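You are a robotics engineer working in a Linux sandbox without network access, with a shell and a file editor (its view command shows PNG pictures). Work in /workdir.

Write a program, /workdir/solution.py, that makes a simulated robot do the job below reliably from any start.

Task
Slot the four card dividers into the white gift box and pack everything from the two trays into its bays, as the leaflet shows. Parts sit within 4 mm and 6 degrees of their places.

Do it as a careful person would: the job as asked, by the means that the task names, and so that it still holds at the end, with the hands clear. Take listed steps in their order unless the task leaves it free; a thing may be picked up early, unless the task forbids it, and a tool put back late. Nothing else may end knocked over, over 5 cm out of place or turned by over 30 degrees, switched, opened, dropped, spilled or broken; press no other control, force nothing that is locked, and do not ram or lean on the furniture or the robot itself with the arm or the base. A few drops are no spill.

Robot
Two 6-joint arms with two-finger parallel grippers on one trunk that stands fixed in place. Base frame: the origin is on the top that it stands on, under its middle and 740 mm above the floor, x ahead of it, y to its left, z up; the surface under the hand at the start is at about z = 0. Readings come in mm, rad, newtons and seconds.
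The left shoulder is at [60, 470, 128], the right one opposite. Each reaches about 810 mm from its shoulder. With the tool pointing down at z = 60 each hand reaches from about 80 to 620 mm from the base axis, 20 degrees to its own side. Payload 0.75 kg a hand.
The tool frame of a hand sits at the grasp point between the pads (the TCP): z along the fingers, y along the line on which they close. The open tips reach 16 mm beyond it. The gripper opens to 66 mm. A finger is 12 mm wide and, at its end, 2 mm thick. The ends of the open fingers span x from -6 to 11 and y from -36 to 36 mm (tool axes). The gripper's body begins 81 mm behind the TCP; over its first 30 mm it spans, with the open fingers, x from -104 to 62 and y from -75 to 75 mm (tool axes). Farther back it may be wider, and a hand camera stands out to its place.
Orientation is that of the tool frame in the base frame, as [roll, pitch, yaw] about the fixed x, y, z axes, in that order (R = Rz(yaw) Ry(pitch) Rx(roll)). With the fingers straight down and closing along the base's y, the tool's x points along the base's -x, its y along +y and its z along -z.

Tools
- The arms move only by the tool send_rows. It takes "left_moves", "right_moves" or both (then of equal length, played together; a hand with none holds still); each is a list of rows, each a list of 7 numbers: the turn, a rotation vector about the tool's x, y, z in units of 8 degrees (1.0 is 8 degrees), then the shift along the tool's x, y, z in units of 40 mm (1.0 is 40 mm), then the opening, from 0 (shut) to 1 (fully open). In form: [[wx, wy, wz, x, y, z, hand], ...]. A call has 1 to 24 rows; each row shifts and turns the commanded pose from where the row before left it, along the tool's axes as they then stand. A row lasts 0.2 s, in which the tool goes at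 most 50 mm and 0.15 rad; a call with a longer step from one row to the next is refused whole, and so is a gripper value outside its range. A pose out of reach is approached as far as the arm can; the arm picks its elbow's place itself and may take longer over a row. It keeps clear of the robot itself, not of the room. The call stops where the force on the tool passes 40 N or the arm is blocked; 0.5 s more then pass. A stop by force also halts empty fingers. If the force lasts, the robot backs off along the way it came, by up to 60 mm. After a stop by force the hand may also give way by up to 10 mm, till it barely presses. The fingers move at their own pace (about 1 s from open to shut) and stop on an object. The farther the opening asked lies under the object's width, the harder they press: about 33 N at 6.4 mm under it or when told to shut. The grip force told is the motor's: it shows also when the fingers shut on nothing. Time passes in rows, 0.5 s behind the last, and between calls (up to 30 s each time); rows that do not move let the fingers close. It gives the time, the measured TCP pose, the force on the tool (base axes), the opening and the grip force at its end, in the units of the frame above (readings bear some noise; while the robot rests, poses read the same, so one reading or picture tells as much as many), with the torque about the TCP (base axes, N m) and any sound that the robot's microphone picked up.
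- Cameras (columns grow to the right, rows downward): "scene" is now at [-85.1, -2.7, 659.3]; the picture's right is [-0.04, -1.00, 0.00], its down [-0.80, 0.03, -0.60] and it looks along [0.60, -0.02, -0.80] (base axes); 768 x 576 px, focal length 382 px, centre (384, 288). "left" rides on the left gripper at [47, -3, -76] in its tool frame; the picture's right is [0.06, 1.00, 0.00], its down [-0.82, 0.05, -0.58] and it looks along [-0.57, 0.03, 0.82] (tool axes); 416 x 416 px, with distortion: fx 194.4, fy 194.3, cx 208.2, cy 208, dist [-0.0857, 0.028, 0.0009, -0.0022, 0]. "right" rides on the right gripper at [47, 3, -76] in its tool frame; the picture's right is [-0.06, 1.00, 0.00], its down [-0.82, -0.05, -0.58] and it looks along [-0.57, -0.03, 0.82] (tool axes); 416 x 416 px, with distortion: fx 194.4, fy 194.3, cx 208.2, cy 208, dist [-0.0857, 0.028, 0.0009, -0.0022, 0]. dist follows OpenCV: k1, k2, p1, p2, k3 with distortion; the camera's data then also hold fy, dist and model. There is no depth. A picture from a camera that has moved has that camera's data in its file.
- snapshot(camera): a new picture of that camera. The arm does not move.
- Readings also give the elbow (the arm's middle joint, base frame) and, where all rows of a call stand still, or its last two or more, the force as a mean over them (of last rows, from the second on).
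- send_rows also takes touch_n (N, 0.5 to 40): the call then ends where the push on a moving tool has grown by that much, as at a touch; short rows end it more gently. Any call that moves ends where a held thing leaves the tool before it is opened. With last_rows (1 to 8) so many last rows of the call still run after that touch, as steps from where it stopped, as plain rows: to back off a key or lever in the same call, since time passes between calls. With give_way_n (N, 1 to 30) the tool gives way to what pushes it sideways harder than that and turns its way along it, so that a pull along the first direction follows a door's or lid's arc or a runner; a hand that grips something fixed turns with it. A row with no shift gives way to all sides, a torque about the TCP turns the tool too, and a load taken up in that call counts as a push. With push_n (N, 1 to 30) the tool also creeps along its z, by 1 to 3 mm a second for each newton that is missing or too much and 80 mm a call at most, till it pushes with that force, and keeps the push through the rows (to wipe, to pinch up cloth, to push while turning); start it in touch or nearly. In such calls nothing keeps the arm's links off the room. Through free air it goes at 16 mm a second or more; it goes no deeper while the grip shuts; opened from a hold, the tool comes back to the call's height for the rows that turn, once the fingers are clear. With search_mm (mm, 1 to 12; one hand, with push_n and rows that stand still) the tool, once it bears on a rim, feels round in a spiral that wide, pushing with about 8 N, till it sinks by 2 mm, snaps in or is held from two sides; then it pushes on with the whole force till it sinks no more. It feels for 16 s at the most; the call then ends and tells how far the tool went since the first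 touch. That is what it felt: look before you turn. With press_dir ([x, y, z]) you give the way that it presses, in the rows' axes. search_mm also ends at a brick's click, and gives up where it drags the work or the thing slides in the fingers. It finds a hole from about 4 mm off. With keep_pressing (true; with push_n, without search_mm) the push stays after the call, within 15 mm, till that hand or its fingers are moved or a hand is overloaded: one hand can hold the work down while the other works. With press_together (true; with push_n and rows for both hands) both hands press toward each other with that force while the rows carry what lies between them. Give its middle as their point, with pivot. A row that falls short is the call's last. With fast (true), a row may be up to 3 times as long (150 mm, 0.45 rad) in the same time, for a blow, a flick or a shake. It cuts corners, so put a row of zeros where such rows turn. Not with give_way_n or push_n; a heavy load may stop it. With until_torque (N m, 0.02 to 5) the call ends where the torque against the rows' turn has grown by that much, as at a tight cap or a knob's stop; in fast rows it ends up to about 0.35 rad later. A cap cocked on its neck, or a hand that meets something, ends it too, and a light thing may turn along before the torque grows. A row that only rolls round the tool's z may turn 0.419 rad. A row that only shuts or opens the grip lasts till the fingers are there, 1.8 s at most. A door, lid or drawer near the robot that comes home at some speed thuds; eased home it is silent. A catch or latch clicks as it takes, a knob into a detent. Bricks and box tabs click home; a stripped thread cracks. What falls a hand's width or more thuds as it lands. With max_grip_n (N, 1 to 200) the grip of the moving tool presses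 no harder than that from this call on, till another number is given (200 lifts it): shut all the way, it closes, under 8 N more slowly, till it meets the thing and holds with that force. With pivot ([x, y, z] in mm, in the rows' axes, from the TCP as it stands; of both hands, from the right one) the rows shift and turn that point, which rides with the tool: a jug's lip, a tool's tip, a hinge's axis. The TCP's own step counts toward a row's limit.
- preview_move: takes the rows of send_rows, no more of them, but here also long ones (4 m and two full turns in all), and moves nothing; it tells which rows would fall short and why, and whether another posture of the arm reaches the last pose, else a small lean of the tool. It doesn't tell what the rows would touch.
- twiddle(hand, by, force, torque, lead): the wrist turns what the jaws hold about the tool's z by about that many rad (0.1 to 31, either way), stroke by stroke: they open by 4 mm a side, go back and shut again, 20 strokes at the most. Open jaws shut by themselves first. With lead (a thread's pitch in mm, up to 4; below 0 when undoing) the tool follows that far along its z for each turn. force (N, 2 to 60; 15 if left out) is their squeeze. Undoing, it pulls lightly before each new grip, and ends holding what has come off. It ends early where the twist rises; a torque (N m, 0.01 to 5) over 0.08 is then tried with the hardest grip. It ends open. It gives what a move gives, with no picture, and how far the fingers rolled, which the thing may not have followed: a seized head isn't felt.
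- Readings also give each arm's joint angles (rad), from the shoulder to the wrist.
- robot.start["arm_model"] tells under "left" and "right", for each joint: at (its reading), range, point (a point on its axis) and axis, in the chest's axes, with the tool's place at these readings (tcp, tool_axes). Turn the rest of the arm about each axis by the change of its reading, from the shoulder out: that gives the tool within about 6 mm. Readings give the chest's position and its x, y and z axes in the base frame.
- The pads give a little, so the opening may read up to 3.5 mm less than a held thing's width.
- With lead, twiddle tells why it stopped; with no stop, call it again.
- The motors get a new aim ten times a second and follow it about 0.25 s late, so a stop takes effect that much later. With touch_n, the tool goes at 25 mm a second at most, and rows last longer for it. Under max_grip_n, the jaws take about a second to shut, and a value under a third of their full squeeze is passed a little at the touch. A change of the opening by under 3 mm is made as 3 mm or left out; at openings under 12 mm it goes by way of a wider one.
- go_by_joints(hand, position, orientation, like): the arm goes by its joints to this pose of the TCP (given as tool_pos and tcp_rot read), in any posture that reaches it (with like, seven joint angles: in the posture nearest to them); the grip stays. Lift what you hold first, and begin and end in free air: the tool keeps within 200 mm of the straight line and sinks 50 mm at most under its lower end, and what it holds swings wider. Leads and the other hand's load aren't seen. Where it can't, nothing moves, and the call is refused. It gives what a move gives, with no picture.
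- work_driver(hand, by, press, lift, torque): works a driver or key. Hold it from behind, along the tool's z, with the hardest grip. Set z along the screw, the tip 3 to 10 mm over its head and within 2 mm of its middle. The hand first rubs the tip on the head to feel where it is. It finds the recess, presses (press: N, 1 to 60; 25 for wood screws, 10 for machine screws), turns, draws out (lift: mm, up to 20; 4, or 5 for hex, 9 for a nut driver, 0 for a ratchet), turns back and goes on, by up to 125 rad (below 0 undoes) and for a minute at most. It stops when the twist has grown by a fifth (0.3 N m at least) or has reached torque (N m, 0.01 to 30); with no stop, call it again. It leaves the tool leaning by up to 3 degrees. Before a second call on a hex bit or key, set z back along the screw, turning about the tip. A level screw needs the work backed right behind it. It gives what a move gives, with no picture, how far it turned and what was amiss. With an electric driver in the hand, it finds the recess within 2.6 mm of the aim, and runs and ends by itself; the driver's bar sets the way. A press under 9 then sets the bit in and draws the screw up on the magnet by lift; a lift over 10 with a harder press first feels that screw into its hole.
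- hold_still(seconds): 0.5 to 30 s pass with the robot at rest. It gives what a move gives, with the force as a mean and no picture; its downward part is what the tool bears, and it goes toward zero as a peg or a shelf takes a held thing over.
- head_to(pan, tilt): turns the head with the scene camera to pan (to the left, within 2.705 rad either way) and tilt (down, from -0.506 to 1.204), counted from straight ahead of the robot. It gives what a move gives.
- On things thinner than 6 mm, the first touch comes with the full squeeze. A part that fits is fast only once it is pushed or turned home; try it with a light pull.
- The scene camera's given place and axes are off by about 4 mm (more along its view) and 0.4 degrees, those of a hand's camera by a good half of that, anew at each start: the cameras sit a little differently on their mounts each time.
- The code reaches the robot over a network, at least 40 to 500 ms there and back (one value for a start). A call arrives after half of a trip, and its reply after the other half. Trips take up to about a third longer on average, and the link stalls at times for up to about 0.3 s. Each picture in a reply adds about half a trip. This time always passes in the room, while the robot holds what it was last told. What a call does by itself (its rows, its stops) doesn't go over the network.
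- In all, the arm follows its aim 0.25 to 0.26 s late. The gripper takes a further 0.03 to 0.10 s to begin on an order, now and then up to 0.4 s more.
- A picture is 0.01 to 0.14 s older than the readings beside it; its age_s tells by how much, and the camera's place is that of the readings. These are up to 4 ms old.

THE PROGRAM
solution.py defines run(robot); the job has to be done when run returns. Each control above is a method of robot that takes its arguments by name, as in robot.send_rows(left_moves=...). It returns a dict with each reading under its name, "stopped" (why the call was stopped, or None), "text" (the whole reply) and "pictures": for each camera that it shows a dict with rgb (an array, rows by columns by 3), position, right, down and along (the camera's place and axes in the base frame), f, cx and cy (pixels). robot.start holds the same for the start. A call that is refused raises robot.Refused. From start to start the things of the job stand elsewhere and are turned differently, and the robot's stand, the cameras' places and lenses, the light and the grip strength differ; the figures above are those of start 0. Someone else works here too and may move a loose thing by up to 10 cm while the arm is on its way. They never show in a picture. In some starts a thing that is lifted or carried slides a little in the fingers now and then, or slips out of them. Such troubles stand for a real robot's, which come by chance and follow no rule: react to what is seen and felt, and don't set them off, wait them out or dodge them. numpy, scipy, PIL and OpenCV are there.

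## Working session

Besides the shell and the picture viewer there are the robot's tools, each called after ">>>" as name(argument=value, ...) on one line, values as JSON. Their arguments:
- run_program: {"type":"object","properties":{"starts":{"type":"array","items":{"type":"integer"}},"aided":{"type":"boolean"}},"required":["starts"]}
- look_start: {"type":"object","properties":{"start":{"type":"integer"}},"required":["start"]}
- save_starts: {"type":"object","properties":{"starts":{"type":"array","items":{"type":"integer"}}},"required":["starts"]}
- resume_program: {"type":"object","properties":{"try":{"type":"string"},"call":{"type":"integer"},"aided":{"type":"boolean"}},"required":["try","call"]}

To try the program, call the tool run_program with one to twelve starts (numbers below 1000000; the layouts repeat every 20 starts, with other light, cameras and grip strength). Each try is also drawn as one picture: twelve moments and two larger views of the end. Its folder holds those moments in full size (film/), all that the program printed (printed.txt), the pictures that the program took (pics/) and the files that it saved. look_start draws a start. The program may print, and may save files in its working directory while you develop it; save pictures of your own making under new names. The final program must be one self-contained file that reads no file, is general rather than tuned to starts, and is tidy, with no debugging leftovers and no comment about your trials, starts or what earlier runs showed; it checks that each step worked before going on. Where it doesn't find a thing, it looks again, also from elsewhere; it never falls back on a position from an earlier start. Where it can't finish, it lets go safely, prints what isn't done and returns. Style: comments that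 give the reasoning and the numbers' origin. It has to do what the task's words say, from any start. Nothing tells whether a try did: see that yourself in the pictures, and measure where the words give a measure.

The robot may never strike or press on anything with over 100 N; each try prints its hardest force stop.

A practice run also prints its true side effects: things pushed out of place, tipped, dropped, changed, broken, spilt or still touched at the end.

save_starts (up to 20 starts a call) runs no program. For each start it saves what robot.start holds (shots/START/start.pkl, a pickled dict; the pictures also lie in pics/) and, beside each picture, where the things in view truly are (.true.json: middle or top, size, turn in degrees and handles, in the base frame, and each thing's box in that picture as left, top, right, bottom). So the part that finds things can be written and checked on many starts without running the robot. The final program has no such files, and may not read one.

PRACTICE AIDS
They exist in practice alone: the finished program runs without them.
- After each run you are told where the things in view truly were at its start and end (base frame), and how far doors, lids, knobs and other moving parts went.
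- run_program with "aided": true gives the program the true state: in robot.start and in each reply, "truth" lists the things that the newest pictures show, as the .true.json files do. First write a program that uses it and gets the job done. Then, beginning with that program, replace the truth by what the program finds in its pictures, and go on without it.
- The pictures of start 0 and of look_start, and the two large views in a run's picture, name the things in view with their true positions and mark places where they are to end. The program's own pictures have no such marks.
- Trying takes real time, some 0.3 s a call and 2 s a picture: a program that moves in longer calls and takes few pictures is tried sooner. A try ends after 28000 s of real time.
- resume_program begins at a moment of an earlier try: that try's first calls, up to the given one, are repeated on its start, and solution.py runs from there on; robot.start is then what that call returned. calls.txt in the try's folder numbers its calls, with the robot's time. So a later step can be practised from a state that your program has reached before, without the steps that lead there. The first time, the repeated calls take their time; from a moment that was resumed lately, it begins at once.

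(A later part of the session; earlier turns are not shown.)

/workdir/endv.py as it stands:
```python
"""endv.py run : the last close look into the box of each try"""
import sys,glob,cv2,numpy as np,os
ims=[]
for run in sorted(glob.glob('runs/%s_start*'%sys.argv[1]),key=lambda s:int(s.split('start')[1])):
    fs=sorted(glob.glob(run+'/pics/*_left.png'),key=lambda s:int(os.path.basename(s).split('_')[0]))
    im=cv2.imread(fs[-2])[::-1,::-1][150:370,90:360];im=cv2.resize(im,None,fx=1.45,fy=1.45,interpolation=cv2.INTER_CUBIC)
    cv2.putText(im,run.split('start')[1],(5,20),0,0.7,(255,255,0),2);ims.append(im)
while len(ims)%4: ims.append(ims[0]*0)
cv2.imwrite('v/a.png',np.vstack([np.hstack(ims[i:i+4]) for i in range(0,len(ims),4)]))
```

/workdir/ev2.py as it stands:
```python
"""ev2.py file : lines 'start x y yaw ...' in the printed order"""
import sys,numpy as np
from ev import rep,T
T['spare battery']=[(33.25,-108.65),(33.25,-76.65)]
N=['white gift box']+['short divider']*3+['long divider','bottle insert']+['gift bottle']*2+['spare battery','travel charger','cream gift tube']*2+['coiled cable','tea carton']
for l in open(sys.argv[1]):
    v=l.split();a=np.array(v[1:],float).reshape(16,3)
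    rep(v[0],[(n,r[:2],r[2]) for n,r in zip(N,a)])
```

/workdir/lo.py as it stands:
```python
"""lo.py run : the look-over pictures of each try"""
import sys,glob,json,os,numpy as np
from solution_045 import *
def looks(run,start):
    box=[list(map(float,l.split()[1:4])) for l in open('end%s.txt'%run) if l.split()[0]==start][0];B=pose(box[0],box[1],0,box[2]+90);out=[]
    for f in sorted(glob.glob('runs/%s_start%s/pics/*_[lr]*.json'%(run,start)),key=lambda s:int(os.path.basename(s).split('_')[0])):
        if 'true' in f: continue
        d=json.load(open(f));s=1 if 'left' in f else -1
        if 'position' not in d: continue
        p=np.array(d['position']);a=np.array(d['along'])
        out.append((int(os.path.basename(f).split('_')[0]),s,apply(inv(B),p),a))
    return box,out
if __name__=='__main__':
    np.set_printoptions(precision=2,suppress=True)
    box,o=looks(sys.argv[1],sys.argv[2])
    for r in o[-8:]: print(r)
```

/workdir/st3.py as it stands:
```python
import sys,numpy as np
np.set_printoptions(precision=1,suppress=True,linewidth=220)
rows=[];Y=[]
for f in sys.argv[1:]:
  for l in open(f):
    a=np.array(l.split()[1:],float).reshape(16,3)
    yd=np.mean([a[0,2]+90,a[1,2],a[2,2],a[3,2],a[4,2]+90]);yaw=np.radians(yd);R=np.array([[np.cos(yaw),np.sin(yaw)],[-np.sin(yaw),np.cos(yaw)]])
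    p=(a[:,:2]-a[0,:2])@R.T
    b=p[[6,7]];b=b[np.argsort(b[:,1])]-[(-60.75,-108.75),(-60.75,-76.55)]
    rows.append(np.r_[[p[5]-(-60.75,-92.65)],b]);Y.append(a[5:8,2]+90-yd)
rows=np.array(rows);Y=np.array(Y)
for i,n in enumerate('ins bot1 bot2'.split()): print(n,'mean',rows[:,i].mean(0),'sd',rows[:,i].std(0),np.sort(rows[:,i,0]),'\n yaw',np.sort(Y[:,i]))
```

>>> run_program(starts=[110,111,112,113,114,115,116,117,118,119])

```text
start 110: the program ran to its end; ended at 2391 s after 1438 calls; force stops 0; side effects: none; picture: runs/057_start110/film.png
truly, at the start (base frame, mm): white gift box middle [323.0, -10.0, 31.0], turned -93.0 degrees; short divider middle [440.0, 284.0, 22.0], turned -89.0 degrees; short divider middle [408.0, 283.0, 22.0], turned -89.0 degrees; short divider middle [376.0, 283.0, 22.0], turned -89.0 degrees; long divider middle [472.0, 284.0, 22.0], turned -89.0 degrees; bottle insert middle [259.0, 194.0, 19.0], turned -89.0 degrees; gift bottle middle [247.0, -376.0, 46.0], turned -93.0 degrees; gift bottle middle [243.0, -436.0, 46.0], turned -93.0 degrees; spare battery middle [283.0, 390.0, 36.0], turned -89.0 degrees; travel charger middle [320.0, 274.0, 16.0], turned -89.0 degrees; cream gift tube middle [427.0, -234.0, 18.0], turned -93.0 degrees; spare battery middle [283.0, 332.0, 36.0], turned -89.0 degrees; travel charger middle [256.0, 274.0, 16.0], turned -89.0 degrees; cream gift tube middle [423.0, -298.0, 18.0], turned -93.0 degrees; coiled cable middle [325.0, 194.0, 13.0], turned 1.0 degrees; tea carton middle [317.0, -411.0, 19.0], turned -3.0 degrees
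truly, at the end (base frame, mm): white gift box middle [328.0, -7.0, 31.0], turned -91.0 degrees; short divider middle [329.0, 74.0, 22.0], turned -1.0 degrees; short divider middle [328.0, 28.0, 22.0], turned -1.0 degrees; short divider middle [327.0, -64.0, 22.0], turned -1.0 degrees; long divider middle [300.0, -6.0, 22.0], turned -91.0 degrees; bottle insert middle [266.0, -98.0, 19.0], turned -91.0 degrees; gift bottle middle [266.0, -114.0, 46.0], turned -91.0 degrees; gift bottle middle [267.0, -83.0, 46.0], turned -91.0 degrees; spare battery middle [359.0, -83.0, 36.0], turned -91.0 degrees; travel charger middle [269.0, 100.0, 16.0], turned -90.0 degrees; cream gift tube middle [362.0, 98.0, 18.0], turned -90.0 degrees; spare battery middle [359.0, -116.0, 36.0], turned -91.0 degrees; travel charger middle [268.0, 51.0, 16.0], turned -91.0 degrees; cream gift tube middle [360.0, 51.0, 18.0], turned -90.0 degrees; coiled cable middle [267.0, 4.0, 13.0], turned -93.0 degrees; tea carton middle [267.0, -36.0, 19.0], turned -91.0 degrees

start 111: the program ran to its end; ended at 2423 s after 1373 calls; force stops 0; side effects: none; picture: runs/057_start111/film.png
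truly, at the start (base frame, mm): white gift box middle [318.0, -70.0, 31.0], turned -93.0 degrees; short divider middle [440.0, 265.0, 22.0], turned -90.0 degrees; short divider middle [408.0, 265.0, 22.0], turned -90.0 degrees; short divider middle [376.0, 265.0, 22.0], turned -90.0 degrees; long divider middle [473.0, 265.0, 22.0], turned -90.0 degrees; bottle insert middle [258.0, 177.0, 19.0], turned -90.0 degrees; gift bottle middle [249.0, -418.0, 46.0], turned -90.0 degrees; gift bottle middle [249.0, -478.0, 46.0], turned -90.0 degrees; spare battery middle [284.0, 373.0, 36.0], turned -90.0 degrees; travel charger middle [320.0, 257.0, 16.0], turned -90.0 degrees; cream gift tube middle [418.0, -264.0, 18.0], turned -90.0 degrees; spare battery middle [284.0, 315.0, 36.0], turned -90.0 degrees; travel charger middle [256.0, 257.0, 16.0], turned -90.0 degrees; cream gift tube middle [419.0, -328.0, 18.0], turned -90.0 degrees; coiled cable middle [324.0, 177.0, 13.0], turned 0.0 degrees; tea carton middle [321.0, -448.0, 19.0], turned 0.0 degrees
truly, at the end (base frame, mm): white gift box middle [314.0, -66.0, 31.0], turned -92.0 degrees; short divider middle [317.0, 15.0, 22.0], turned -2.0 degrees; short divider middle [315.0, -31.0, 22.0], turned -2.0 degrees; short divider middle [312.0, -122.0, 22.0], turned -2.0 degrees; long divider middle [287.0, -65.0, 22.0], turned -92.0 degrees; bottle insert middle [251.0, -156.0, 19.0], turned -94.0 degrees; gift bottle middle [249.0, -172.0, 46.0], turned -89.0 degrees; gift bottle middle [252.0, -140.0, 46.0], turned -92.0 degrees; spare battery middle [345.0, -143.0, 36.0], turned -92.0 degrees; travel charger middle [258.0, 41.0, 16.0], turned -92.0 degrees; cream gift tube middle [351.0, 39.0, 18.0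], turned -92.0 degrees; spare battery middle [344.0, -175.0, 36.0], turned -92.0 degrees; travel charger middle [255.0, -6.0, 16.0], turned -93.0 degrees; cream gift tube middle [349.0, -9.0, 18.0], turned -92.0 degrees; coiled cable middle [254.0, -54.0, 13.0], turned -92.0 degrees; tea carton middle [252.0, -94.0, 19.0], turned -92.0 degrees

start 112: the program ran to its end; ended at 2345 s after 1385 calls; force stops 0; side effects: none; picture: runs/057_start112/film.png
truly, at the start (base frame, mm): white gift box middle [316.0, -52.0, 31.0], turned -95.0 degrees; short divider middle [440.0, 265.0, 22.0], turned -90.0 degrees; short divider middle [408.0, 265.0, 22.0], turned -90.0 degrees; short divider middle [376.0, 265.0, 22.0], turned -90.0 degrees; long divider middle [473.0, 265.0, 22.0], turned -90.0 degrees; bottle insert middle [258.0, 177.0, 19.0], turned -90.0 degrees; gift bottle middle [258.0, -400.0, 46.0], turned -87.0 degrees; gift bottle middle [261.0, -460.0, 46.0], turned -87.0 degrees; spare battery middle [284.0, 373.0, 36.0], turned -90.0 degrees; travel charger middle [320.0, 257.0, 16.0], turned -90.0 degrees; cream gift tube middle [421.0, -239.0, 18.0], turned -87.0 degrees; spare battery middle [284.0, 315.0, 36.0], turned -90.0 degrees; travel charger middle [256.0, 257.0, 16.0], turned -90.0 degrees; cream gift tube middle [424.0, -303.0, 18.0], turned -87.0 degrees; coiled cable middle [324.0, 177.0, 13.0], turned 0.0 degrees; tea carton middle [332.0, -426.0, 19.0], turned 3.0 degrees
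truly, at the end (base frame, mm): white gift box middle [313.0, -55.0, 31.0], turned -94.0 degrees; short divider middle [319.0, 26.0, 22.0], turned -4.0 degrees; short divider middle [315.0, -21.0, 22.0], turned -4.0 degrees; short divider middle [308.0, -111.0, 22.0], turned -5.0 degrees; long divider middle [286.0, -53.0, 22.0], turned -94.0 degrees; bottle insert middle [245.0, -142.0, 19.0], turned -97.0 degrees; gift bottle middle [243.0, -158.0, 46.0], turned -90.0 degrees; gift bottle middle [248.0, -127.0, 46.0], turned -95.0 degrees; spare battery middle [339.0, -133.0, 36.0], turned -94.0 degrees; travel charger middle [260.0, 53.0, 16.0], turned -94.0 degrees; cream gift tube middle [353.0, 48.0, 18.0], turned -94.0 degrees; spare battery middle [339.0, -165.0, 36.0], turned -94.0 degrees; travel charger middle [256.0, 8.0, 16.0], turned -95.0 degrees; cream gift tube middle [349.0, 1.0, 18.0], turned -94.0 degrees; coiled cable middle [254.0, -40.0, 13.0], turned -93.0 degrees; tea carton middle [249.0, -81.0, 19.0], turned -95.0 degrees

start 113: the program ran to its end; ended at 2395 s after 1451 calls; force stops 0; side effects: none; picture: runs/057_start113/film.png
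truly, at the start (base frame, mm): white gift box middle [337.0, -51.0, 31.0], turned -87.0 degrees; short divider middle [439.0, 262.0, 22.0], turned -89.0 degrees; short divider middle [407.0, 262.0, 22.0], turned -89.0 degrees; short divider middle [375.0, 261.0, 22.0], turned -89.0 degrees; long divider middle [471.0, 263.0, 22.0], turned -89.0 degrees; bottle insert middle [259.0, 171.0, 19.0], turned -89.0 degrees; gift bottle middle [246.0, -393.0, 46.0], turned -90.0 degrees; gift bottle middle [246.0, -453.0, 46.0], turned -90.0 degrees; spare battery middle [280.0, 367.0, 36.0], turned -89.0 degrees; travel charger middle [319.0, 252.0, 16.0], turned -89.0 degrees; cream gift tube middle [418.0, -241.0, 18.0], turned -90.0 degrees; spare battery middle [282.0, 309.0, 36.0], turned -89.0 degrees; travel charger middle [255.0, 251.0, 16.0], turned -89.0 degrees; cream gift tube middle [417.0, -305.0, 18.0], turned -90.0 degrees; coiled cable middle [325.0, 172.0, 13.0], turned 1.0 degrees; tea carton middle [318.0, -424.0, 19.0], turned 0.0 degrees
truly, at the end (base frame, mm): white gift box middle [336.0, -49.0, 31.0], turned -87.0 degrees; short divider middle [332.0, 33.0, 22.0], turned 3.0 degrees; short divider middle [334.0, -15.0, 22.0], turned 3.0 degrees; short divider middle [338.0, -106.0, 22.0], turned 3.0 degrees; long divider middle [308.0, -50.0, 22.0], turned -87.0 degrees; bottle insert middle [278.0, -144.0, 19.0], turned -89.0 degrees; gift bottle middle [278.0, -160.0, 46.0], turned -87.0 degrees; gift bottle middle [277.0, -129.0, 46.0], turned -87.0 degrees; spare battery middle [373.0, -124.0, 36.0], turned -87.0 degrees; travel charger middle [271.0, 52.0, 16.0], turned -86.0 degrees; cream gift tube middle [361.0, 57.0, 18.0], turned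 -85.0 degrees; spare battery middle [375.0, -155.0, 36.0], turned -87.0 degrees; travel charger middle [271.0, 5.0, 16.0], turned -87.0 degrees; cream gift tube middle [364.0, 11.0, 18.0], turned -87.0 degrees; coiled cable middle [275.0, -43.0, 13.0], turned -87.0 degrees; tea carton middle [277.0, -84.0, 19.0], turned -87.0 degrees

start 114: the program ran to its end; ended at 2132 s after 1363 calls; force stops 0; side effects: none; picture: runs/057_start114/film.png
truly, at the start (base frame, mm): white gift box middle [325.0, -40.0, 31.0], turned -82.0 degrees; short divider middle [440.0, 265.0, 22.0], turned -90.0 degrees; short divider middle [408.0, 265.0, 22.0], turned -90.0 degrees; short divider middle [376.0, 265.0, 22.0], turned -90.0 degrees; long divider middle [473.0, 265.0, 22.0], turned -90.0 degrees; bottle insert middle [258.0, 177.0, 19.0], turned -90.0 degrees; gift bottle middle [260.0, -390.0, 46.0], turned -90.0 degrees; gift bottle middle [260.0, -450.0, 46.0], turned -90.0 degrees; spare battery middle [284.0, 373.0, 36.0], turned -90.0 degrees; travel charger middle [320.0, 257.0, 16.0], turned -90.0 degrees; cream gift tube middle [431.0, -237.0, 18.0], turned -90.0 degrees; spare battery middle [284.0, 315.0, 36.0], turned -90.0 degrees; travel charger middle [256.0, 257.0, 16.0], turned -90.0 degrees; cream gift tube middle [431.0, -301.0, 18.0], turned -90.0 degrees; coiled cable middle [324.0, 177.0, 13.0], turned 0.0 degrees; tea carton middle [332.0, -420.0, 19.0], turned 0.0 degrees
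truly, at the end (base frame, mm): white gift box middle [323.0, -38.0, 31.0], turned -82.0 degrees; short divider middle [311.0, 43.0, 22.0], turned 8.0 degrees; short divider middle [318.0, -4.0, 22.0], turned 8.0 degrees; short divider middle [330.0, -94.0, 22.0], turned 8.0 degrees; long divider middle [295.0, -42.0, 22.0], turned -82.0 degrees; bottle insert middle [276.0, -138.0, 19.0], turned -82.0 degrees; gift bottle middle [278.0, -153.0, 46.0], turned -82.0 degrees; gift bottle middle [274.0, -122.0, 46.0], turned -84.0 degrees; spare battery middle [366.0, -109.0, 36.0], turned -82.0 degrees; travel charger middle [248.0, 57.0, 16.0], turned -81.0 degrees; cream gift tube middle [340.0, 72.0, 18.0], turned -81.0 degrees; spare battery middle [371.0, -139.0, 36.0], turned -82.0 degrees; travel charger middle [253.0, 11.0, 16.0], turned -82.0 degrees; cream gift tube middle [346.0, 24.0, 18.0], turned -80.0 degrees; coiled cable middle [262.0, -35.0, 13.0], turned -82.0 degrees; tea carton middle [266.0, -77.0, 19.0], turned -82.0 degrees

start 115: the program ran to its end; ended at 2324 s after 1418 calls; force stops 0; side effects: none; picture: runs/057_start115/film.png
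truly, at the start (base frame, mm): white gift box middle [314.0, -81.0, 31.0], turned -88.0 degrees; short divider middle [436.0, 250.0, 22.0], turned -92.0 degrees; short divider middle [404.0, 252.0, 22.0], turned -92.0 degrees; short divider middle [372.0, 253.0, 22.0], turned -92.0 degrees; long divider middle [469.0, 249.0, 22.0], turned -92.0 degrees; bottle insert middle [250.0, 170.0, 19.0], turned -92.0 degrees; gift bottle middle [250.0, -424.0, 46.0], turned -90.0 degrees; gift bottle middle [250.0, -484.0, 46.0], turned -90.0 degrees; spare battery middle [285.0, 365.0, 36.0], turned -92.0 degrees; travel charger middle [316.0, 247.0, 16.0], turned -92.0 degrees; cream gift tube middle [420.0, -271.0, 18.0], turned -90.0 degrees; spare battery middle [282.0, 307.0, 36.0], turned -92.0 degrees; travel charger middle [252.0, 250.0, 16.0], turned -92.0 degrees; cream gift tube middle [420.0, -335.0, 18.0], turned -90.0 degrees; coiled cable middle [316.0, 167.0, 13.0], turned -2.0 degrees; tea carton middle [322.0, -454.0, 19.0], turned 0.0 degrees
truly, at the end (base frame, mm): white gift box middle [312.0, -75.0, 31.0], turned -88.0 degrees; short divider middle [308.0, 6.0, 22.0], turned 2.0 degrees; short divider middle [310.0, -40.0, 22.0], turned 2.0 degrees; short divider middle [314.0, -131.0, 22.0], turned 2.0 degrees; long divider middle [284.0, -76.0, 22.0], turned -88.0 degrees; bottle insert middle [254.0, -169.0, 19.0], turned -88.0 degrees; gift bottle middle [255.0, -185.0, 46.0], turned -84.0 degrees; gift bottle middle [254.0, -153.0, 46.0], turned -84.0 degrees; spare battery middle [349.0, -149.0, 36.0], turned -87.0 degrees; travel charger middle [246.0, 27.0, 16.0], turned -86.0 degrees; cream gift tube middle [340.0, 30.0, 18.0], turned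 -85.0 degrees; spare battery middle [349.0, -182.0, 36.0], turned -88.0 degrees; travel charger middle [248.0, -19.0, 16.0], turned -87.0 degrees; cream gift tube middle [342.0, -16.0, 18.0], turned -90.0 degrees; coiled cable middle [251.0, -67.0, 13.0], turned -87.0 degrees; tea carton middle [251.0, -110.0, 19.0], turned -88.0 degrees

start 116: the program ran to its end; ended at 2286 s after 1348 calls; force stops 0; side effects: none; picture: runs/057_start116/film.png
truly, at the start (base frame, mm): white gift box middle [313.0, -51.0, 31.0], turned -90.0 degrees; short divider middle [440.0, 265.0, 22.0], turned -90.0 degrees; short divider middle [408.0, 265.0, 22.0], turned -90.0 degrees; short divider middle [376.0, 265.0, 22.0], turned -90.0 degrees; long divider middle [473.0, 265.0, 22.0], turned -90.0 degrees; bottle insert middle [258.0, 177.0, 19.0], turned -90.0 degrees; gift bottle middle [246.0, -384.0, 46.0], turned -91.0 degrees; gift bottle middle [244.0, -444.0, 46.0], turned -91.0 degrees; spare battery middle [284.0, 373.0, 36.0], turned -90.0 degrees; travel charger middle [320.0, 257.0, 16.0], turned -90.0 degrees; cream gift tube middle [419.0, -235.0, 18.0], turned -91.0 degrees; spare battery middle [284.0, 315.0, 36.0], turned -90.0 degrees; travel charger middle [256.0, 257.0, 16.0], turned -90.0 degrees; cream gift tube middle [418.0, -299.0, 18.0], turned -91.0 degrees; coiled cable middle [324.0, 177.0, 13.0], turned 0.0 degrees; tea carton middle [317.0, -416.0, 19.0], turned -1.0 degrees
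truly, at the end (base frame, mm): white gift box middle [314.0, -53.0, 31.0], turned -91.0 degrees; short divider middle [315.0, 29.0, 22.0], turned -1.0 degrees; short divider middle [314.0, -18.0, 22.0], turned -1.0 degrees; short divider middle [313.0, -110.0, 22.0], turned -1.0 degrees; long divider middle [286.0, -52.0, 22.0], turned -91.0 degrees; bottle insert middle [251.0, -145.0, 19.0], turned -92.0 degrees; gift bottle middle [249.0, -160.0, 46.0], turned -88.0 degrees; gift bottle middle [252.0, -129.0, 46.0], turned -91.0 degrees; spare battery middle [346.0, -129.0, 36.0], turned -91.0 degrees; travel charger middle [255.0, 53.0, 16.0], turned -90.0 degrees; cream gift tube middle [347.0, 50.0, 18.0], turned -90.0 degrees; spare battery middle [345.0, -162.0, 36.0], turned -91.0 degrees; travel charger middle [253.0, 6.0, 16.0], turned -91.0 degrees; cream gift tube middle [346.0, 5.0, 18.0], turned -91.0 degrees; coiled cable middle [254.0, -42.0, 13.0], turned -91.0 degrees; tea carton middle [252.0, -83.0, 19.0], turned -91.0 degrees

start 117: the program ran to its end; ended at 2511 s after 1405 calls; force stops 0; side effects: none; picture: runs/057_start117/film.png
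truly, at the start (base frame, mm): white gift box middle [289.0, -51.0, 31.0], turned -87.0 degrees; short divider middle [438.0, 280.0, 22.0], turned -90.0 degrees; short divider middle [406.0, 280.0, 22.0], turned -90.0 degrees; short divider middle [374.0, 281.0, 22.0], turned -90.0 degrees; long divider middle [471.0, 280.0, 22.0], turned -90.0 degrees; bottle insert middle [255.0, 194.0, 19.0], turned -90.0 degrees; gift bottle middle [247.0, -407.0, 46.0], turned -91.0 degrees; gift bottle middle [246.0, -467.0, 46.0], turned -91.0 degrees; spare battery middle [283.0, 389.0, 36.0], turned -90.0 degrees; travel charger middle [318.0, 273.0, 16.0], turned -90.0 degrees; cream gift tube middle [420.0, -256.0, 18.0], turned -91.0 degrees; spare battery middle [282.0, 331.0, 36.0], turned -90.0 degrees; travel charger middle [254.0, 274.0, 16.0], turned -90.0 degrees; cream gift tube middle [419.0, -320.0, 18.0], turned -91.0 degrees; coiled cable middle [321.0, 193.0, 13.0], turned 0.0 degrees; tea carton middle [319.0, -438.0, 19.0], turned -1.0 degrees
truly, at the end (base frame, mm): white gift box middle [288.0, -52.0, 31.0], turned -87.0 degrees; short divider middle [284.0, 28.0, 22.0], turned 3.0 degrees; short divider middle [286.0, -18.0, 22.0], turned 3.0 degrees; short divider middle [291.0, -109.0, 22.0], turned 3.0 degrees; long divider middle [261.0, -53.0, 22.0], turned -87.0 degrees; bottle insert middle [231.0, -148.0, 19.0], turned -88.0 degrees; gift bottle middle [232.0, -163.0, 46.0], turned -84.0 degrees; gift bottle middle [230.0, -132.0, 46.0], turned -87.0 degrees; spare battery middle [325.0, -126.0, 36.0], turned -87.0 degrees; travel charger middle [222.0, 51.0, 16.0], turned -87.0 degrees; cream gift tube middle [315.0, 55.0, 18.0],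 turned -89.0 degrees; spare battery middle [327.0, -158.0, 36.0], turned -87.0 degrees; travel charger middle [224.0, 1.0, 16.0], turned -87.0 degrees; cream gift tube middle [318.0, 7.0, 18.0], turned -88.0 degrees; coiled cable middle [228.0, -47.0, 13.0], turned -88.0 degrees; tea carton middle [229.0, -86.0, 19.0], turned -87.0 degrees

start 118: the program ran to its end; ended at 2714 s after 1552 calls; force stops 0; side effects: none; picture: runs/057_start118/film.png
truly, at the start (base frame, mm): white gift box middle [329.0, -79.0, 31.0], turned -89.0 degrees; short divider middle [434.0, 257.0, 22.0], turned -91.0 degrees; short divider middle [402.0, 257.0, 22.0], turned -91.0 degrees; short divider middle [370.0, 258.0, 22.0], turned -91.0 degrees; long divider middle [466.0, 256.0, 22.0], turned -91.0 degrees; bottle insert middle [250.0, 172.0, 19.0], turned -91.0 degrees; gift bottle middle [249.0, -415.0, 46.0], turned -93.0 degrees; gift bottle middle [245.0, -475.0, 46.0], turned -93.0 degrees; spare battery middle [280.0, 368.0, 36.0], turned -91.0 degrees; travel charger middle [314.0, 251.0, 16.0], turned -91.0 degrees; cream gift tube middle [428.0, -273.0, 18.0], turned -93.0 degrees; spare battery middle [279.0, 310.0, 36.0], turned -91.0 degrees; travel charger middle [250.0, 252.0, 16.0], turned -91.0 degrees; cream gift tube middle [424.0, -337.0, 18.0], turned -93.0 degrees; coiled cable middle [316.0, 171.0, 13.0], turned -1.0 degrees; tea carton middle [319.0, -450.0, 19.0], turned -3.0 degrees
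truly, at the end (base frame, mm): white gift box middle [329.0, -77.0, 31.0], turned -89.0 degrees; short divider middle [327.0, 4.0, 22.0], turned 1.0 degrees; short divider middle [328.0, -43.0, 22.0], turned 1.0 degrees; short divider middle [330.0, -134.0, 22.0], turned 1.0 degrees; long divider middle [301.0, -78.0, 22.0], turned -89.0 degrees; bottle insert middle [269.0, -171.0, 19.0], turned -91.0 degrees; gift bottle middle [268.0, -187.0, 46.0], turned -89.0 degrees; gift bottle middle [269.0, -155.0, 46.0], turned -89.0 degrees; spare battery middle [363.0, -153.0, 36.0], turned -89.0 degrees; travel charger middle [266.0, 27.0, 16.0], turned -87.0 degrees; cream gift tube middle [359.0, 28.0, 18.0], turned -88.0 degrees; spare battery middle [364.0, -185.0, 36.0], turned -89.0 degrees; travel charger middle [268.0, -21.0, 16.0], turned -89.0 degrees; cream gift tube middle [360.0, -17.0, 18.0], turned -88.0 degrees; coiled cable middle [269.0, -69.0, 13.0], turned -88.0 degrees; tea carton middle [268.0, -109.0, 19.0], turned -89.0 degrees

start 119: the program ran to its end; ended at 2370 s after 1427 calls; force stops 0; side effects: none; picture: runs/057_start119/film.png
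truly, at the start (base frame, mm): white gift box middle [378.0, -17.0, 31.0], turned -98.0 degrees; short divider middle [430.0, 288.0, 22.0], turned -88.0 degrees; short divider middle [398.0, 287.0, 22.0], turned -88.0 degrees; short divider middle [367.0, 286.0, 22.0], turned -88.0 degrees; long divider middle [463.0, 289.0, 22.0], turned -88.0 degrees; bottle insert middle [251.0, 194.0, 19.0], turned -88.0 degrees; gift bottle middle [255.0, -389.0, 46.0], turned -88.0 degrees; gift bottle middle [258.0, -449.0, 46.0], turned -88.0 degrees; spare battery middle [271.0, 391.0, 36.0], turned -88.0 degrees; travel charger middle [311.0, 276.0, 16.0], turned -88.0 degrees; cream gift tube middle [420.0, -230.0, 18.0], turned -88.0 degrees; spare battery middle [273.0, 333.0, 36.0], turned -88.0 degrees; travel charger middle [247.0, 274.0, 16.0], turned -88.0 degrees; cream gift tube middle [422.0, -294.0, 18.0], turned -88.0 degrees; coiled cable middle [317.0, 196.0, 13.0], turned 2.0 degrees; tea carton middle [328.0, -417.0, 19.0], turned 2.0 degrees
truly, at the end (base frame, mm): white gift box middle [374.0, -13.0, 31.0], turned -98.0 degrees; short divider middle [385.0, 67.0, 22.0], turned -8.0 degrees; short divider middle [379.0, 21.0, 22.0], turned -8.0 degrees; short divider middle [366.0, -69.0, 22.0], turned -8.0 degrees; long divider middle [347.0, -9.0, 22.0], turned -98.0 degrees; bottle insert middle [303.0, -97.0, 19.0], turned -99.0 degrees; gift bottle middle [299.0, -113.0, 46.0], turned -98.0 degrees; gift bottle middle [305.0, -80.0, 46.0], turned -98.0 degrees; spare battery middle [396.0, -94.0, 36.0], turned -98.0 degrees; travel charger middle [329.0, 98.0, 16.0], turned -96.0 degrees; cream gift tube middle [420.0, 86.0, 18.0], turned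 -99.0 degrees; spare battery middle [392.0, -125.0, 36.0], turned -98.0 degrees; travel charger middle [323.0, 53.0, 16.0], turned -98.0 degrees; cream gift tube middle [413.0, 41.0, 18.0], turned -98.0 degrees; coiled cable middle [317.0, 5.0, 13.0], turned -98.0 degrees; tea carton middle [310.0, -36.0, 19.0], turned -98.0 degrees
```

```bash
cd /workdir; export OMP_NUM_THREADS=1 OPENBLAS_NUM_THREADS=1
cat > end057.txt <<'E'
110 328 -7 -91 329 74 -1 328 28 -1 327 -64 -1 300 -6 -91 266 -98 -91 266 -114 -91 267 -83 -91 359 -83 -91 269 100 -90 362 98 -90 359 -116 -91 268 51 -91 360 51 -90 267 4 -93 267 -36 -91
111 314 -66 -92 317 15 -2 315 -31 -2 312 -122 -2 287 -65 -92 251 -156 -94 249 -172 -89 252 -140 -92 345 -143 -92 258 41 -92 351 39 -92 344 -175 -92 255 -6 -93 349 -9 -92 254 -54 -92 252 -94 -92
112 313 -55 -94 319 26 -4 315 -21 -4 308 -111 -5 286 -53 -94 245 -142 -97 243 -158 -90 248 -127 -95 339 -133 -94 260 53 -94 353 48 -94 339 -165 -94 256 8 -95 349 1 -94 254 -40 -93 249 -81 -95
113 336 -49 -87 332 33 3 334 -15 3 338 -106 3 308 -50 -87 278 -144 -89 278 -160 -87 277 -129 -87 373 -124 -87 271 52 -86 361 57 -85 375 -155 -87 271 5 -87 364 11 -87 275 -43 -87 277 -84 -87
114 323 -38 -82 311 43 8 318 -4 8 330 -94 8 295 -42 -82 276 -138 -82 278 -153 -82 274 -122 -84 366 -109 -82 248 57 -81 340 72 -81 371 -139 -82 253 11 -82 346 24 -80 262 -35 -82 266 -77 -82
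115 312 -75 -88 308 6 2 310 -40 2 314 -131 2 284 -76 -88 254 -169 -88 255 -185 -84 254 -153 -84 349 -149 -87 246 27 -86 340 30 -85 349 -182 -88 248 -19 -87 342 -16 -90 251 -67 -87 251 -110 -88
116 314 -53 -91 315 29 -1 314 -18 -1 313 -110 -1 286 -52 -91 251 -145 -92 249 -160 -88 252 -129 -91 346 -129 -91 255 53 -90 347 50 -90 345 -162 -91 253 6 -91 346 5 -91 254 -42 -91 252 -83 -91
117 288 -52 -87 284 28 3 286 -18 3 291 -109 3 261 -53 -87 231 -148 -88 232 -163 -84 230 -132 -87 325 -126 -87 222 51 -87 315 55 -89 327 -158 -87 224 1 -87 318 7 -88 228 -47 -88 229 -86 -87
118 329 -77 -89 327 4 1 328 -43 1 330 -134 1 301 -78 -89 269 -171 -91 268 -187 -89 269 -155 -89 363 -153 -89 266 27 -87 359 28 -88 364 -185 -89 268 -21 -89 360 -17 -88 269 -69 -88 268 -109 -89
119 374 -13 -98 385 67 -8 379 21 -8 366 -69 -8 347 -9 -98 303 -97 -99 299 -113 -98 305 -80 -98 396 -94 -98 329 98 -96 420 86 -99 392 -125 -98 323 53 -98 413 41 -98 317 5 -98 310 -36 -98
E
cmp solution.py solution_057.py && echo same
python3 ev2.py end057.txt; python3 st3.py end057.txt; for d in runs/057_start*; do echo "== $d"; cat $d/printed.txt; done
```

```text
same
110 worst 2.5 bat(-0.9,1.2) tube(-2.3,0.7) tea(0.3,2.4)
111 worst 2.4 tea(-0.2,2.4)
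112 worst 2.3 ins(-0.8,1.0 -3°) bot(-1.6,1.0 4°) bat(-1.7,0.7) tube(-1.4,0.7) tea(-1.2,1.9)
113 worst 3.1 ins(-2.1,0.8) bot(-3.0,0.9)! bot(-2.4,-0.3) tube(-2.7,-0.4) tube(-2.1,0.7)
114 worst 2.1 bat(0.2,2.0) chg(-1.7,0.5) tube(-1.1,1.7) tube(-1.8,0.4) cab(0.8,1.5) tea(-1.1,1.8)
115 worst 1.9 bat(1.1,1.4) chg(-1.7,-0.7) tube(-1.6,-0.9 3°)
116 worst 2.5 bot(-2.4,0.6 3°) tube(-2.1,-1.3) tube(-2.3,0.7) tea(-0.7,1.4)
117 worst 2.2 chg(-0.4,-1.5) cab(1.1,-1.9) tea(0.1,1.6)
118 worst 2.2 bot(-2.2,-0.2) tube(-1.2,1.6) tea(-0.8,1.6)
119 worst 2.4 ins(2.1,-0.4) bot(1.7,0.6) tube(-1.5,-0.5) tube(-2.1,1.1) cab(1.8,-0.1)
ins mean [-0.2  0.2] sd [1.1 0.5] [-2.1 -1.2 -0.9 -0.7 -0.6 -0.5  0.3  0.3  0.9  2.1] 
 yaw [-2.8 -2.  -2.  -2.  -1.  -1.  -1.   0.   0.   0. ]
bot1 mean [-0.9  0.6] sd [1.2 0.5] [-3.  -2.4 -2.2 -1.5 -1.  -0.5 -0.1  0.2  0.4  0.6] 
 yaw [0.  0.  0.  0.  0.  3.  3.  3.  4.  4.2]
bot2 mean [ 0.2 -0. ] sd [1.2 0.4] [-2.4 -1.4 -0.6  0.1  0.1  0.5  1.1  1.2  1.4  1.7] 
 yaw [-2.  -0.8  0.   0.   0.   0.   0.   0.   0.   4. ]
== runs/057_start110
== runs/057_start111
== runs/057_start112
== runs/057_start113
== runs/057_start114
== runs/057_start115
== runs/057_start116
== runs/057_start117
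== runs/057_start118
== runs/057_start119
```

```bash
cd /workdir; for n in 110 111 112 113 114 115 116 117 118 119; do echo -n "$n: "; ls runs/057_start$n/pics/*_scene.png | sed 's/.*pics\///; s/_scene.png//' | tr '\n' ' '; echo " ($(ls runs/057_start$n/pics/*_scene.png | wc -l))"; done; ls runs/057_start110 runs | tail -30
```

```text
110: 000 006 044 045 1015 1087 1139 113 1187 1231 1258 1302 1329 1373 1435 186 257 333 362 432 460 502 544 587 618 679 748 875 882 890 984  (31)
111: 000 006 044 045 1006 1064 1105 1147 1175 121 1225 1252 1296 1357 188 260 335 407 450 499 541 582 613 687 758 859 905 932  (28)
112: 000 006 044 045 1000 1046 1099 1139 115 1179 1206 1249 1276 1320 1378 190 269 332 418 446 488 543 610 653 683 755 825 924 971  (29)
113: 000 006 044 045 1007 1034 1077 1129 1169 116 1210 1236 1283 1309 1355 1414 185 257 320 435 463 540 585 627 669 699 760 799 837 963  (30)
114: 000 006 044 045 1013 1068 1117 1156 1182 120 1227 1254 1296 1352 187 250 319 387 416 471 528 570 612 642 705 780 890 933 964  (29)
115: 000 006 044 045 1022 1099 1138 1157 1165 1204 120 1230 1278 1304 1346 1408 194 273 340 413 458 502 542 585 616 688 767 866 934 961 968 976  (32)
116: 000 006 044 045 1045 1108 1147 1176 1219 121 1249 1292 1346 189 260 331 401 472 479 487 527 569 612 643 703 772 848 890 918 963  (30)
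117: 000 006 044 045 1006 1064 1108 1114 1122 1161 116 1190 1207 1208 1249 1277 1319 1392 194 260 340 417 464 508 550 592 620 683 751 850 893 922  (32)
118: 000 006 044 045 1064 1106 1135 1181 118 1233 1273 1314 1343 1387 1405 1413 1440 1481 1539 191 254 325 391 411 449 486 523 559 596 604 631 675 719 763 810 841 902 971  (38)
119: 000 006 044 045 1022 1065 1115 1162 1204 122 1232 1275 1303 1345 1402 140 141 158 159 251 326 398 468 496 538 566 615 657 699 727 787 854 951 994  (34)
055_start106
055_start107
055_start108
055_start109
056_start102
056_start103
056_start108
056_start95
057_start110
057_start111
057_start112
057_start113
057_start114
057_start115
057_start116
057_start117
057_start118
057_start119
fake_start1
fake_start2
fake_start3
fake_start4

runs/057_start110:
calls.txt
film
film.png
pics
printed.txt
solution.py
```

```bash
cd /workdir; export OMP_NUM_THREADS=1 OPENBLAS_NUM_THREADS=1; nproc
(python3 lo3.py 057 110 111 112 113 114 > lo3_a.txt 2>&1 &) ; python3 lo3.py 057 115 116 117 118 119 > lo3_b.txt 2>&1; sleep 15; cat lo3_a.txt lo3_b.txt
```

```text
1
110 1130 box 0.69 0.73 0.71 0.67 dental [0.7 0.9] -0.4° 0.66/318 | cotton [1.3 1.7] -0.4° 0.89/341 | comb [0.6 0.1] -0.3° 0.77/368
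110 1486 box 0.74 0.74 0.73 0.65 towel [0.2 3.3] 0.2° 0.71/416 | towel [ 0.2 -0.8] 0.4° 0.73/584
111 1054 box 0.83 0.83 0.79 0.77 dental [0.5 0.4] -0.7° 0.75/310 | cotton [ 0.2 -1.7] 0.1° 0.80/331 | comb [0.4 0.8] -0.1° 0.73/358
111 1422 box 0.85 0.82 0.81 0.79 towel [1.  0.4] -0.2° 0.82/501 | towel [ 0.1 -0.5] 0.0° 0.86/491
112 1089 box 0.82 0.80 0.76 0.77 dental [0.1 0.3] 0.4° 0.76/321 | cotton [-2.1 -0.3] -0.0° 0.82/333 | comb [-0.2 -0.2] 0.5° 0.74/368
112 1430 box 0.81 0.82 0.79 0.78 towel [-0.4  0.2] 0.4° 0.79/531 | towel [-0.2 -0.5] -0.1° 0.86/521
113 1120 box 0.73 0.68 0.76 0.73 dental [1.  0.9] -0.0° 0.72/307 | cotton [ 0.5 -1.7] 0.2° 0.77/293 | comb [0.9 0.1] -0.7° 0.66/364
113 1474 box 0.74 0.73 0.78 0.73 towel [-0.5  1.1] 0.2° 0.78/536 | towel [-0.2  0.2] -0.0° 0.86/507
114 1058 box 0.77 0.77 0.81 0.77 dental [0.8 0.3] -0.3° 0.79/313 | cotton [ 0.7 -0.8] 0.3° 0.82/342 | comb [-0.   0.2] -0.6° 0.73/377
114 1409 box 0.76 0.77 0.84 0.80 towel [ 0.5 -0.7] 0.1° 0.76/585 | towel [ 0.5 -1.3] -0.1° 0.81/457
115 1090 box 0.68 0.71 0.67 0.66 dental [0.1 1.9] -0.2° 0.77/280 | cotton [-0.2  0.8] -0.1° 0.70/316 | comb [0.5 0.6] 0.1° 0.67/343
115 1465 box 0.73 0.71 0.68 0.69 towel [ 1.3 -0.3] -0.2° 0.79/419 | towel [ 1.5 -0.8] 0.2° 0.77/431
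116 1005 box 0.72 0.74 0.81 0.82 dental [0.5 0.1] -0.0° 0.73/316 | cotton [0.  0.1] -0.1° 0.72/341 | comb [ 0.1 -0.2] 0.1° 0.74/363
116 1395 box 0.73 0.72 0.83 0.79 towel [ 0.4 -0.1] -0.3° 0.77/577 | towel [ 0.5 -1.4] 0.1° 0.82/529
117 1054 box 0.68 0.66 0.81 0.75 dental [0.2 1.3] -0.2° 0.71/319 | cotton [-2.3 -1. ] 0.6° 0.77/316 | comb [0.6 0.2] -0.3° 0.65/381
117 1450 box 0.73 0.70 0.81 0.78 towel [0.1 1.3] 0.3° 0.81/559 | towel [ 0.7 -0.5] 0.2° 0.82/514
118 1224 box 0.76 0.74 0.68 0.68 dental [0.6 1.2] 0.1° 0.71/264 | cotton [-1.8 -0. ] 0.3° 0.65/296 | comb [-0.1  0.6] 0.1° 0.67/312
118 1597 box 0.76 0.74 0.72 0.69 towel [0.5 0.5] 0.2° 0.77/489 | towel [ 0.2 -0.8] 0.2° 0.80/440
119 1106 box 0.75 0.76 0.77 0.72 dental [0.9 0.2] -0.5° 0.73/366 | cotton [ 0.6 -1.5] 0.1° 0.81/337 | comb [0.3 0.3] -0.1° 0.71/356
119 1473 box 0.76 0.75 0.65 0.70 towel [-0.1  2. ] -0.5° 0.68/514 | towel [-0.2 -0.4] 0.5° 0.76/535
```

```bash
cd /workdir; export OMP_NUM_THREADS=1 OPENBLAS_NUM_THREADS=1; rm -f v/a.png; python3 endv.py 057; ls -la v/a.png; cat lo3.py; cat sc.py
```

```text
-rw-r--r-- 1 agent agent 2021176 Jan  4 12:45 v/a.png
"""lo3.py run starts : cartons and towels from all four look-over pictures together"""
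import sys,glob,json,cv2,numpy as np
from lo import looks
from meas import load
from solution_045 import *
np.set_printoptions(precision=1,suppress=True,linewidth=200)
def in_box(f,box,parts):
    v=load(f);v.tint=np.zeros(3);B=pose(box[0],box[1],0,box[2]+90);whole=joined(parts)
    s=1 if 'right' in f else -1;mount=pose(47,3*s,-76)
    mount[:3,:3]=Rotation.from_matrix(np.array([[-0.06*s,1,0],[-0.82,-0.05*s,-0.58],[-0.57,-0.03*s,0.82]]).T).as_matrix()
    tool=v.T@inv(mount);v.blinds=hand_bodies(tool,OPEN,FINGER_BLINDS);best=None
    for sd in ((5,2),(8,3.5),(10,5)):
        T=B
        for k in (1,0.3): T,m,p=home_in([v],whole,T,[],seen_from(T,tool,spread(sd[0]*k,sd[1]*k)))
        if best is None or m>best[1]: best=T,m,p
    v.T=inv(best[0])@v.T;v.mnt=mount;v.blinds=hand_bodies(v.T@inv(mount),OPEN,FINGER_BLINDS);v.m=best[1]
    return v
def joint(fs,box,n,kinds):
    parts=[(SHAPES['box'],pose())]+[(SHAPES[k],pose(x,y,FLOOR+min(z,17))) for k,x,y,z in PACKING[:n]]
    vs=[in_box(f,box,parts) for f in fs];loc=[X for _,X in parts];out={};frame=joined(parts[:5])
    for it in range(3):
        for v in vs:
            T,v.m,p=snap([v],frame,pose(),[(s_,X) for (s_,_),X in zip(parts[5:],loc[5:])],seen_from(pose(),v.T,spread(2,0.7)),(3,2.5))
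            v.T=inv(T)@v.T;v.blinds=hand_bodies(v.T@inv(v.mnt),OPEN,FINGER_BLINDS)
        for i in range(5,n+1):
            if PACKING[i-1][0] not in kinds: continue
            sh=parts[i][0];others=[(parts[j][0],loc[j]) for j in range(n+1) if j!=i]
            X,mm,pp=max(snaps(vs,sh,loc[i],others,resting(sh,loc[i],1.5,0.8,0.05,0.05),5),key=lambda r:r[1])
            if pp>20 and mm>0.4: loc[i]=X
            out[i]=(mm,pp)
    return vs,[(parts[j][0],loc[j]) for j in range(n+1)],[(PACKING[i-1][0],(loc[i]-parts[i][1])[:2,3],yaw_of(loc[i]),*out[i]) for i in out]
def sets_of(run,start):
    box,o=looks(run,start);sets=[]
    for i in range(len(o)-3):
        q=o[i:i+4]
        if [r[1] for r in q]==[1,1,-1,-1] and all(abs(r[2][2]-245)<15 for r in q) and abs(q[0][2][0]-q[1][2][0]-94)<15: sets.append([r[0] for r in q])
    return box,sets
if __name__=='__main__':
  run=sys.argv[1]
  for start in sys.argv[2:]:
    box,sets=sets_of(run,start)
    for (pics,n,kinds) in ((sets[-2],14,CARTONS),(sets[-1],20,('towel',))):
        fs=[glob.glob('runs/%s_start%s/pics/%03d_*.png'%(run,start,pic))[0] for pic in pics]
        vs,_,res=joint(fs,box,n,kinds)
        print(start,pics[0],'box',' '.join('%.2f'%v.m for v in vs),' | '.join('%s %s %.1f° %.2f/%d'%(r[0][:6],*r[1:]) for r in res),flush=True)
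"""sc.py run start:pic,pic ... : crops of scene pictures"""
import cv2,numpy as np,json,sys
ims=[]
for a in sys.argv[2:]:
    s,ps=a.split(':')
    for p in ps.split(','):
        f='runs/%s_start%s/pics/%03d_scene'%(sys.argv[1],s,int(p));d=json.load(open(f+'.json'));q=np.array([290,-20,0])-d['position']
        u,v=(int(c+d['f']*np.dot(q,d[k])/np.dot(q,d['along'])) for c,k in ((d['cx'],'right'),(d['cy'],'down')))
        im=cv2.copyMakeBorder(cv2.imread(f+'.png'),100,100,100,100,0)[v+10:v+210,u-150:u+350].copy();cv2.putText(im,'%s/%s'%(s,p),(5,20),0,0.7,(255,255,0),2);ims.append(cv2.resize(im,None,fx=0.8,fy=0.8,interpolation=cv2.INTER_AREA))
while len(ims)%4: ims.append(ims[0]*0)
cv2.imwrite('v/a.png',np.vstack([np.hstack(ims[i:i+4]) for i in range(0,len(ims),4)]))
```

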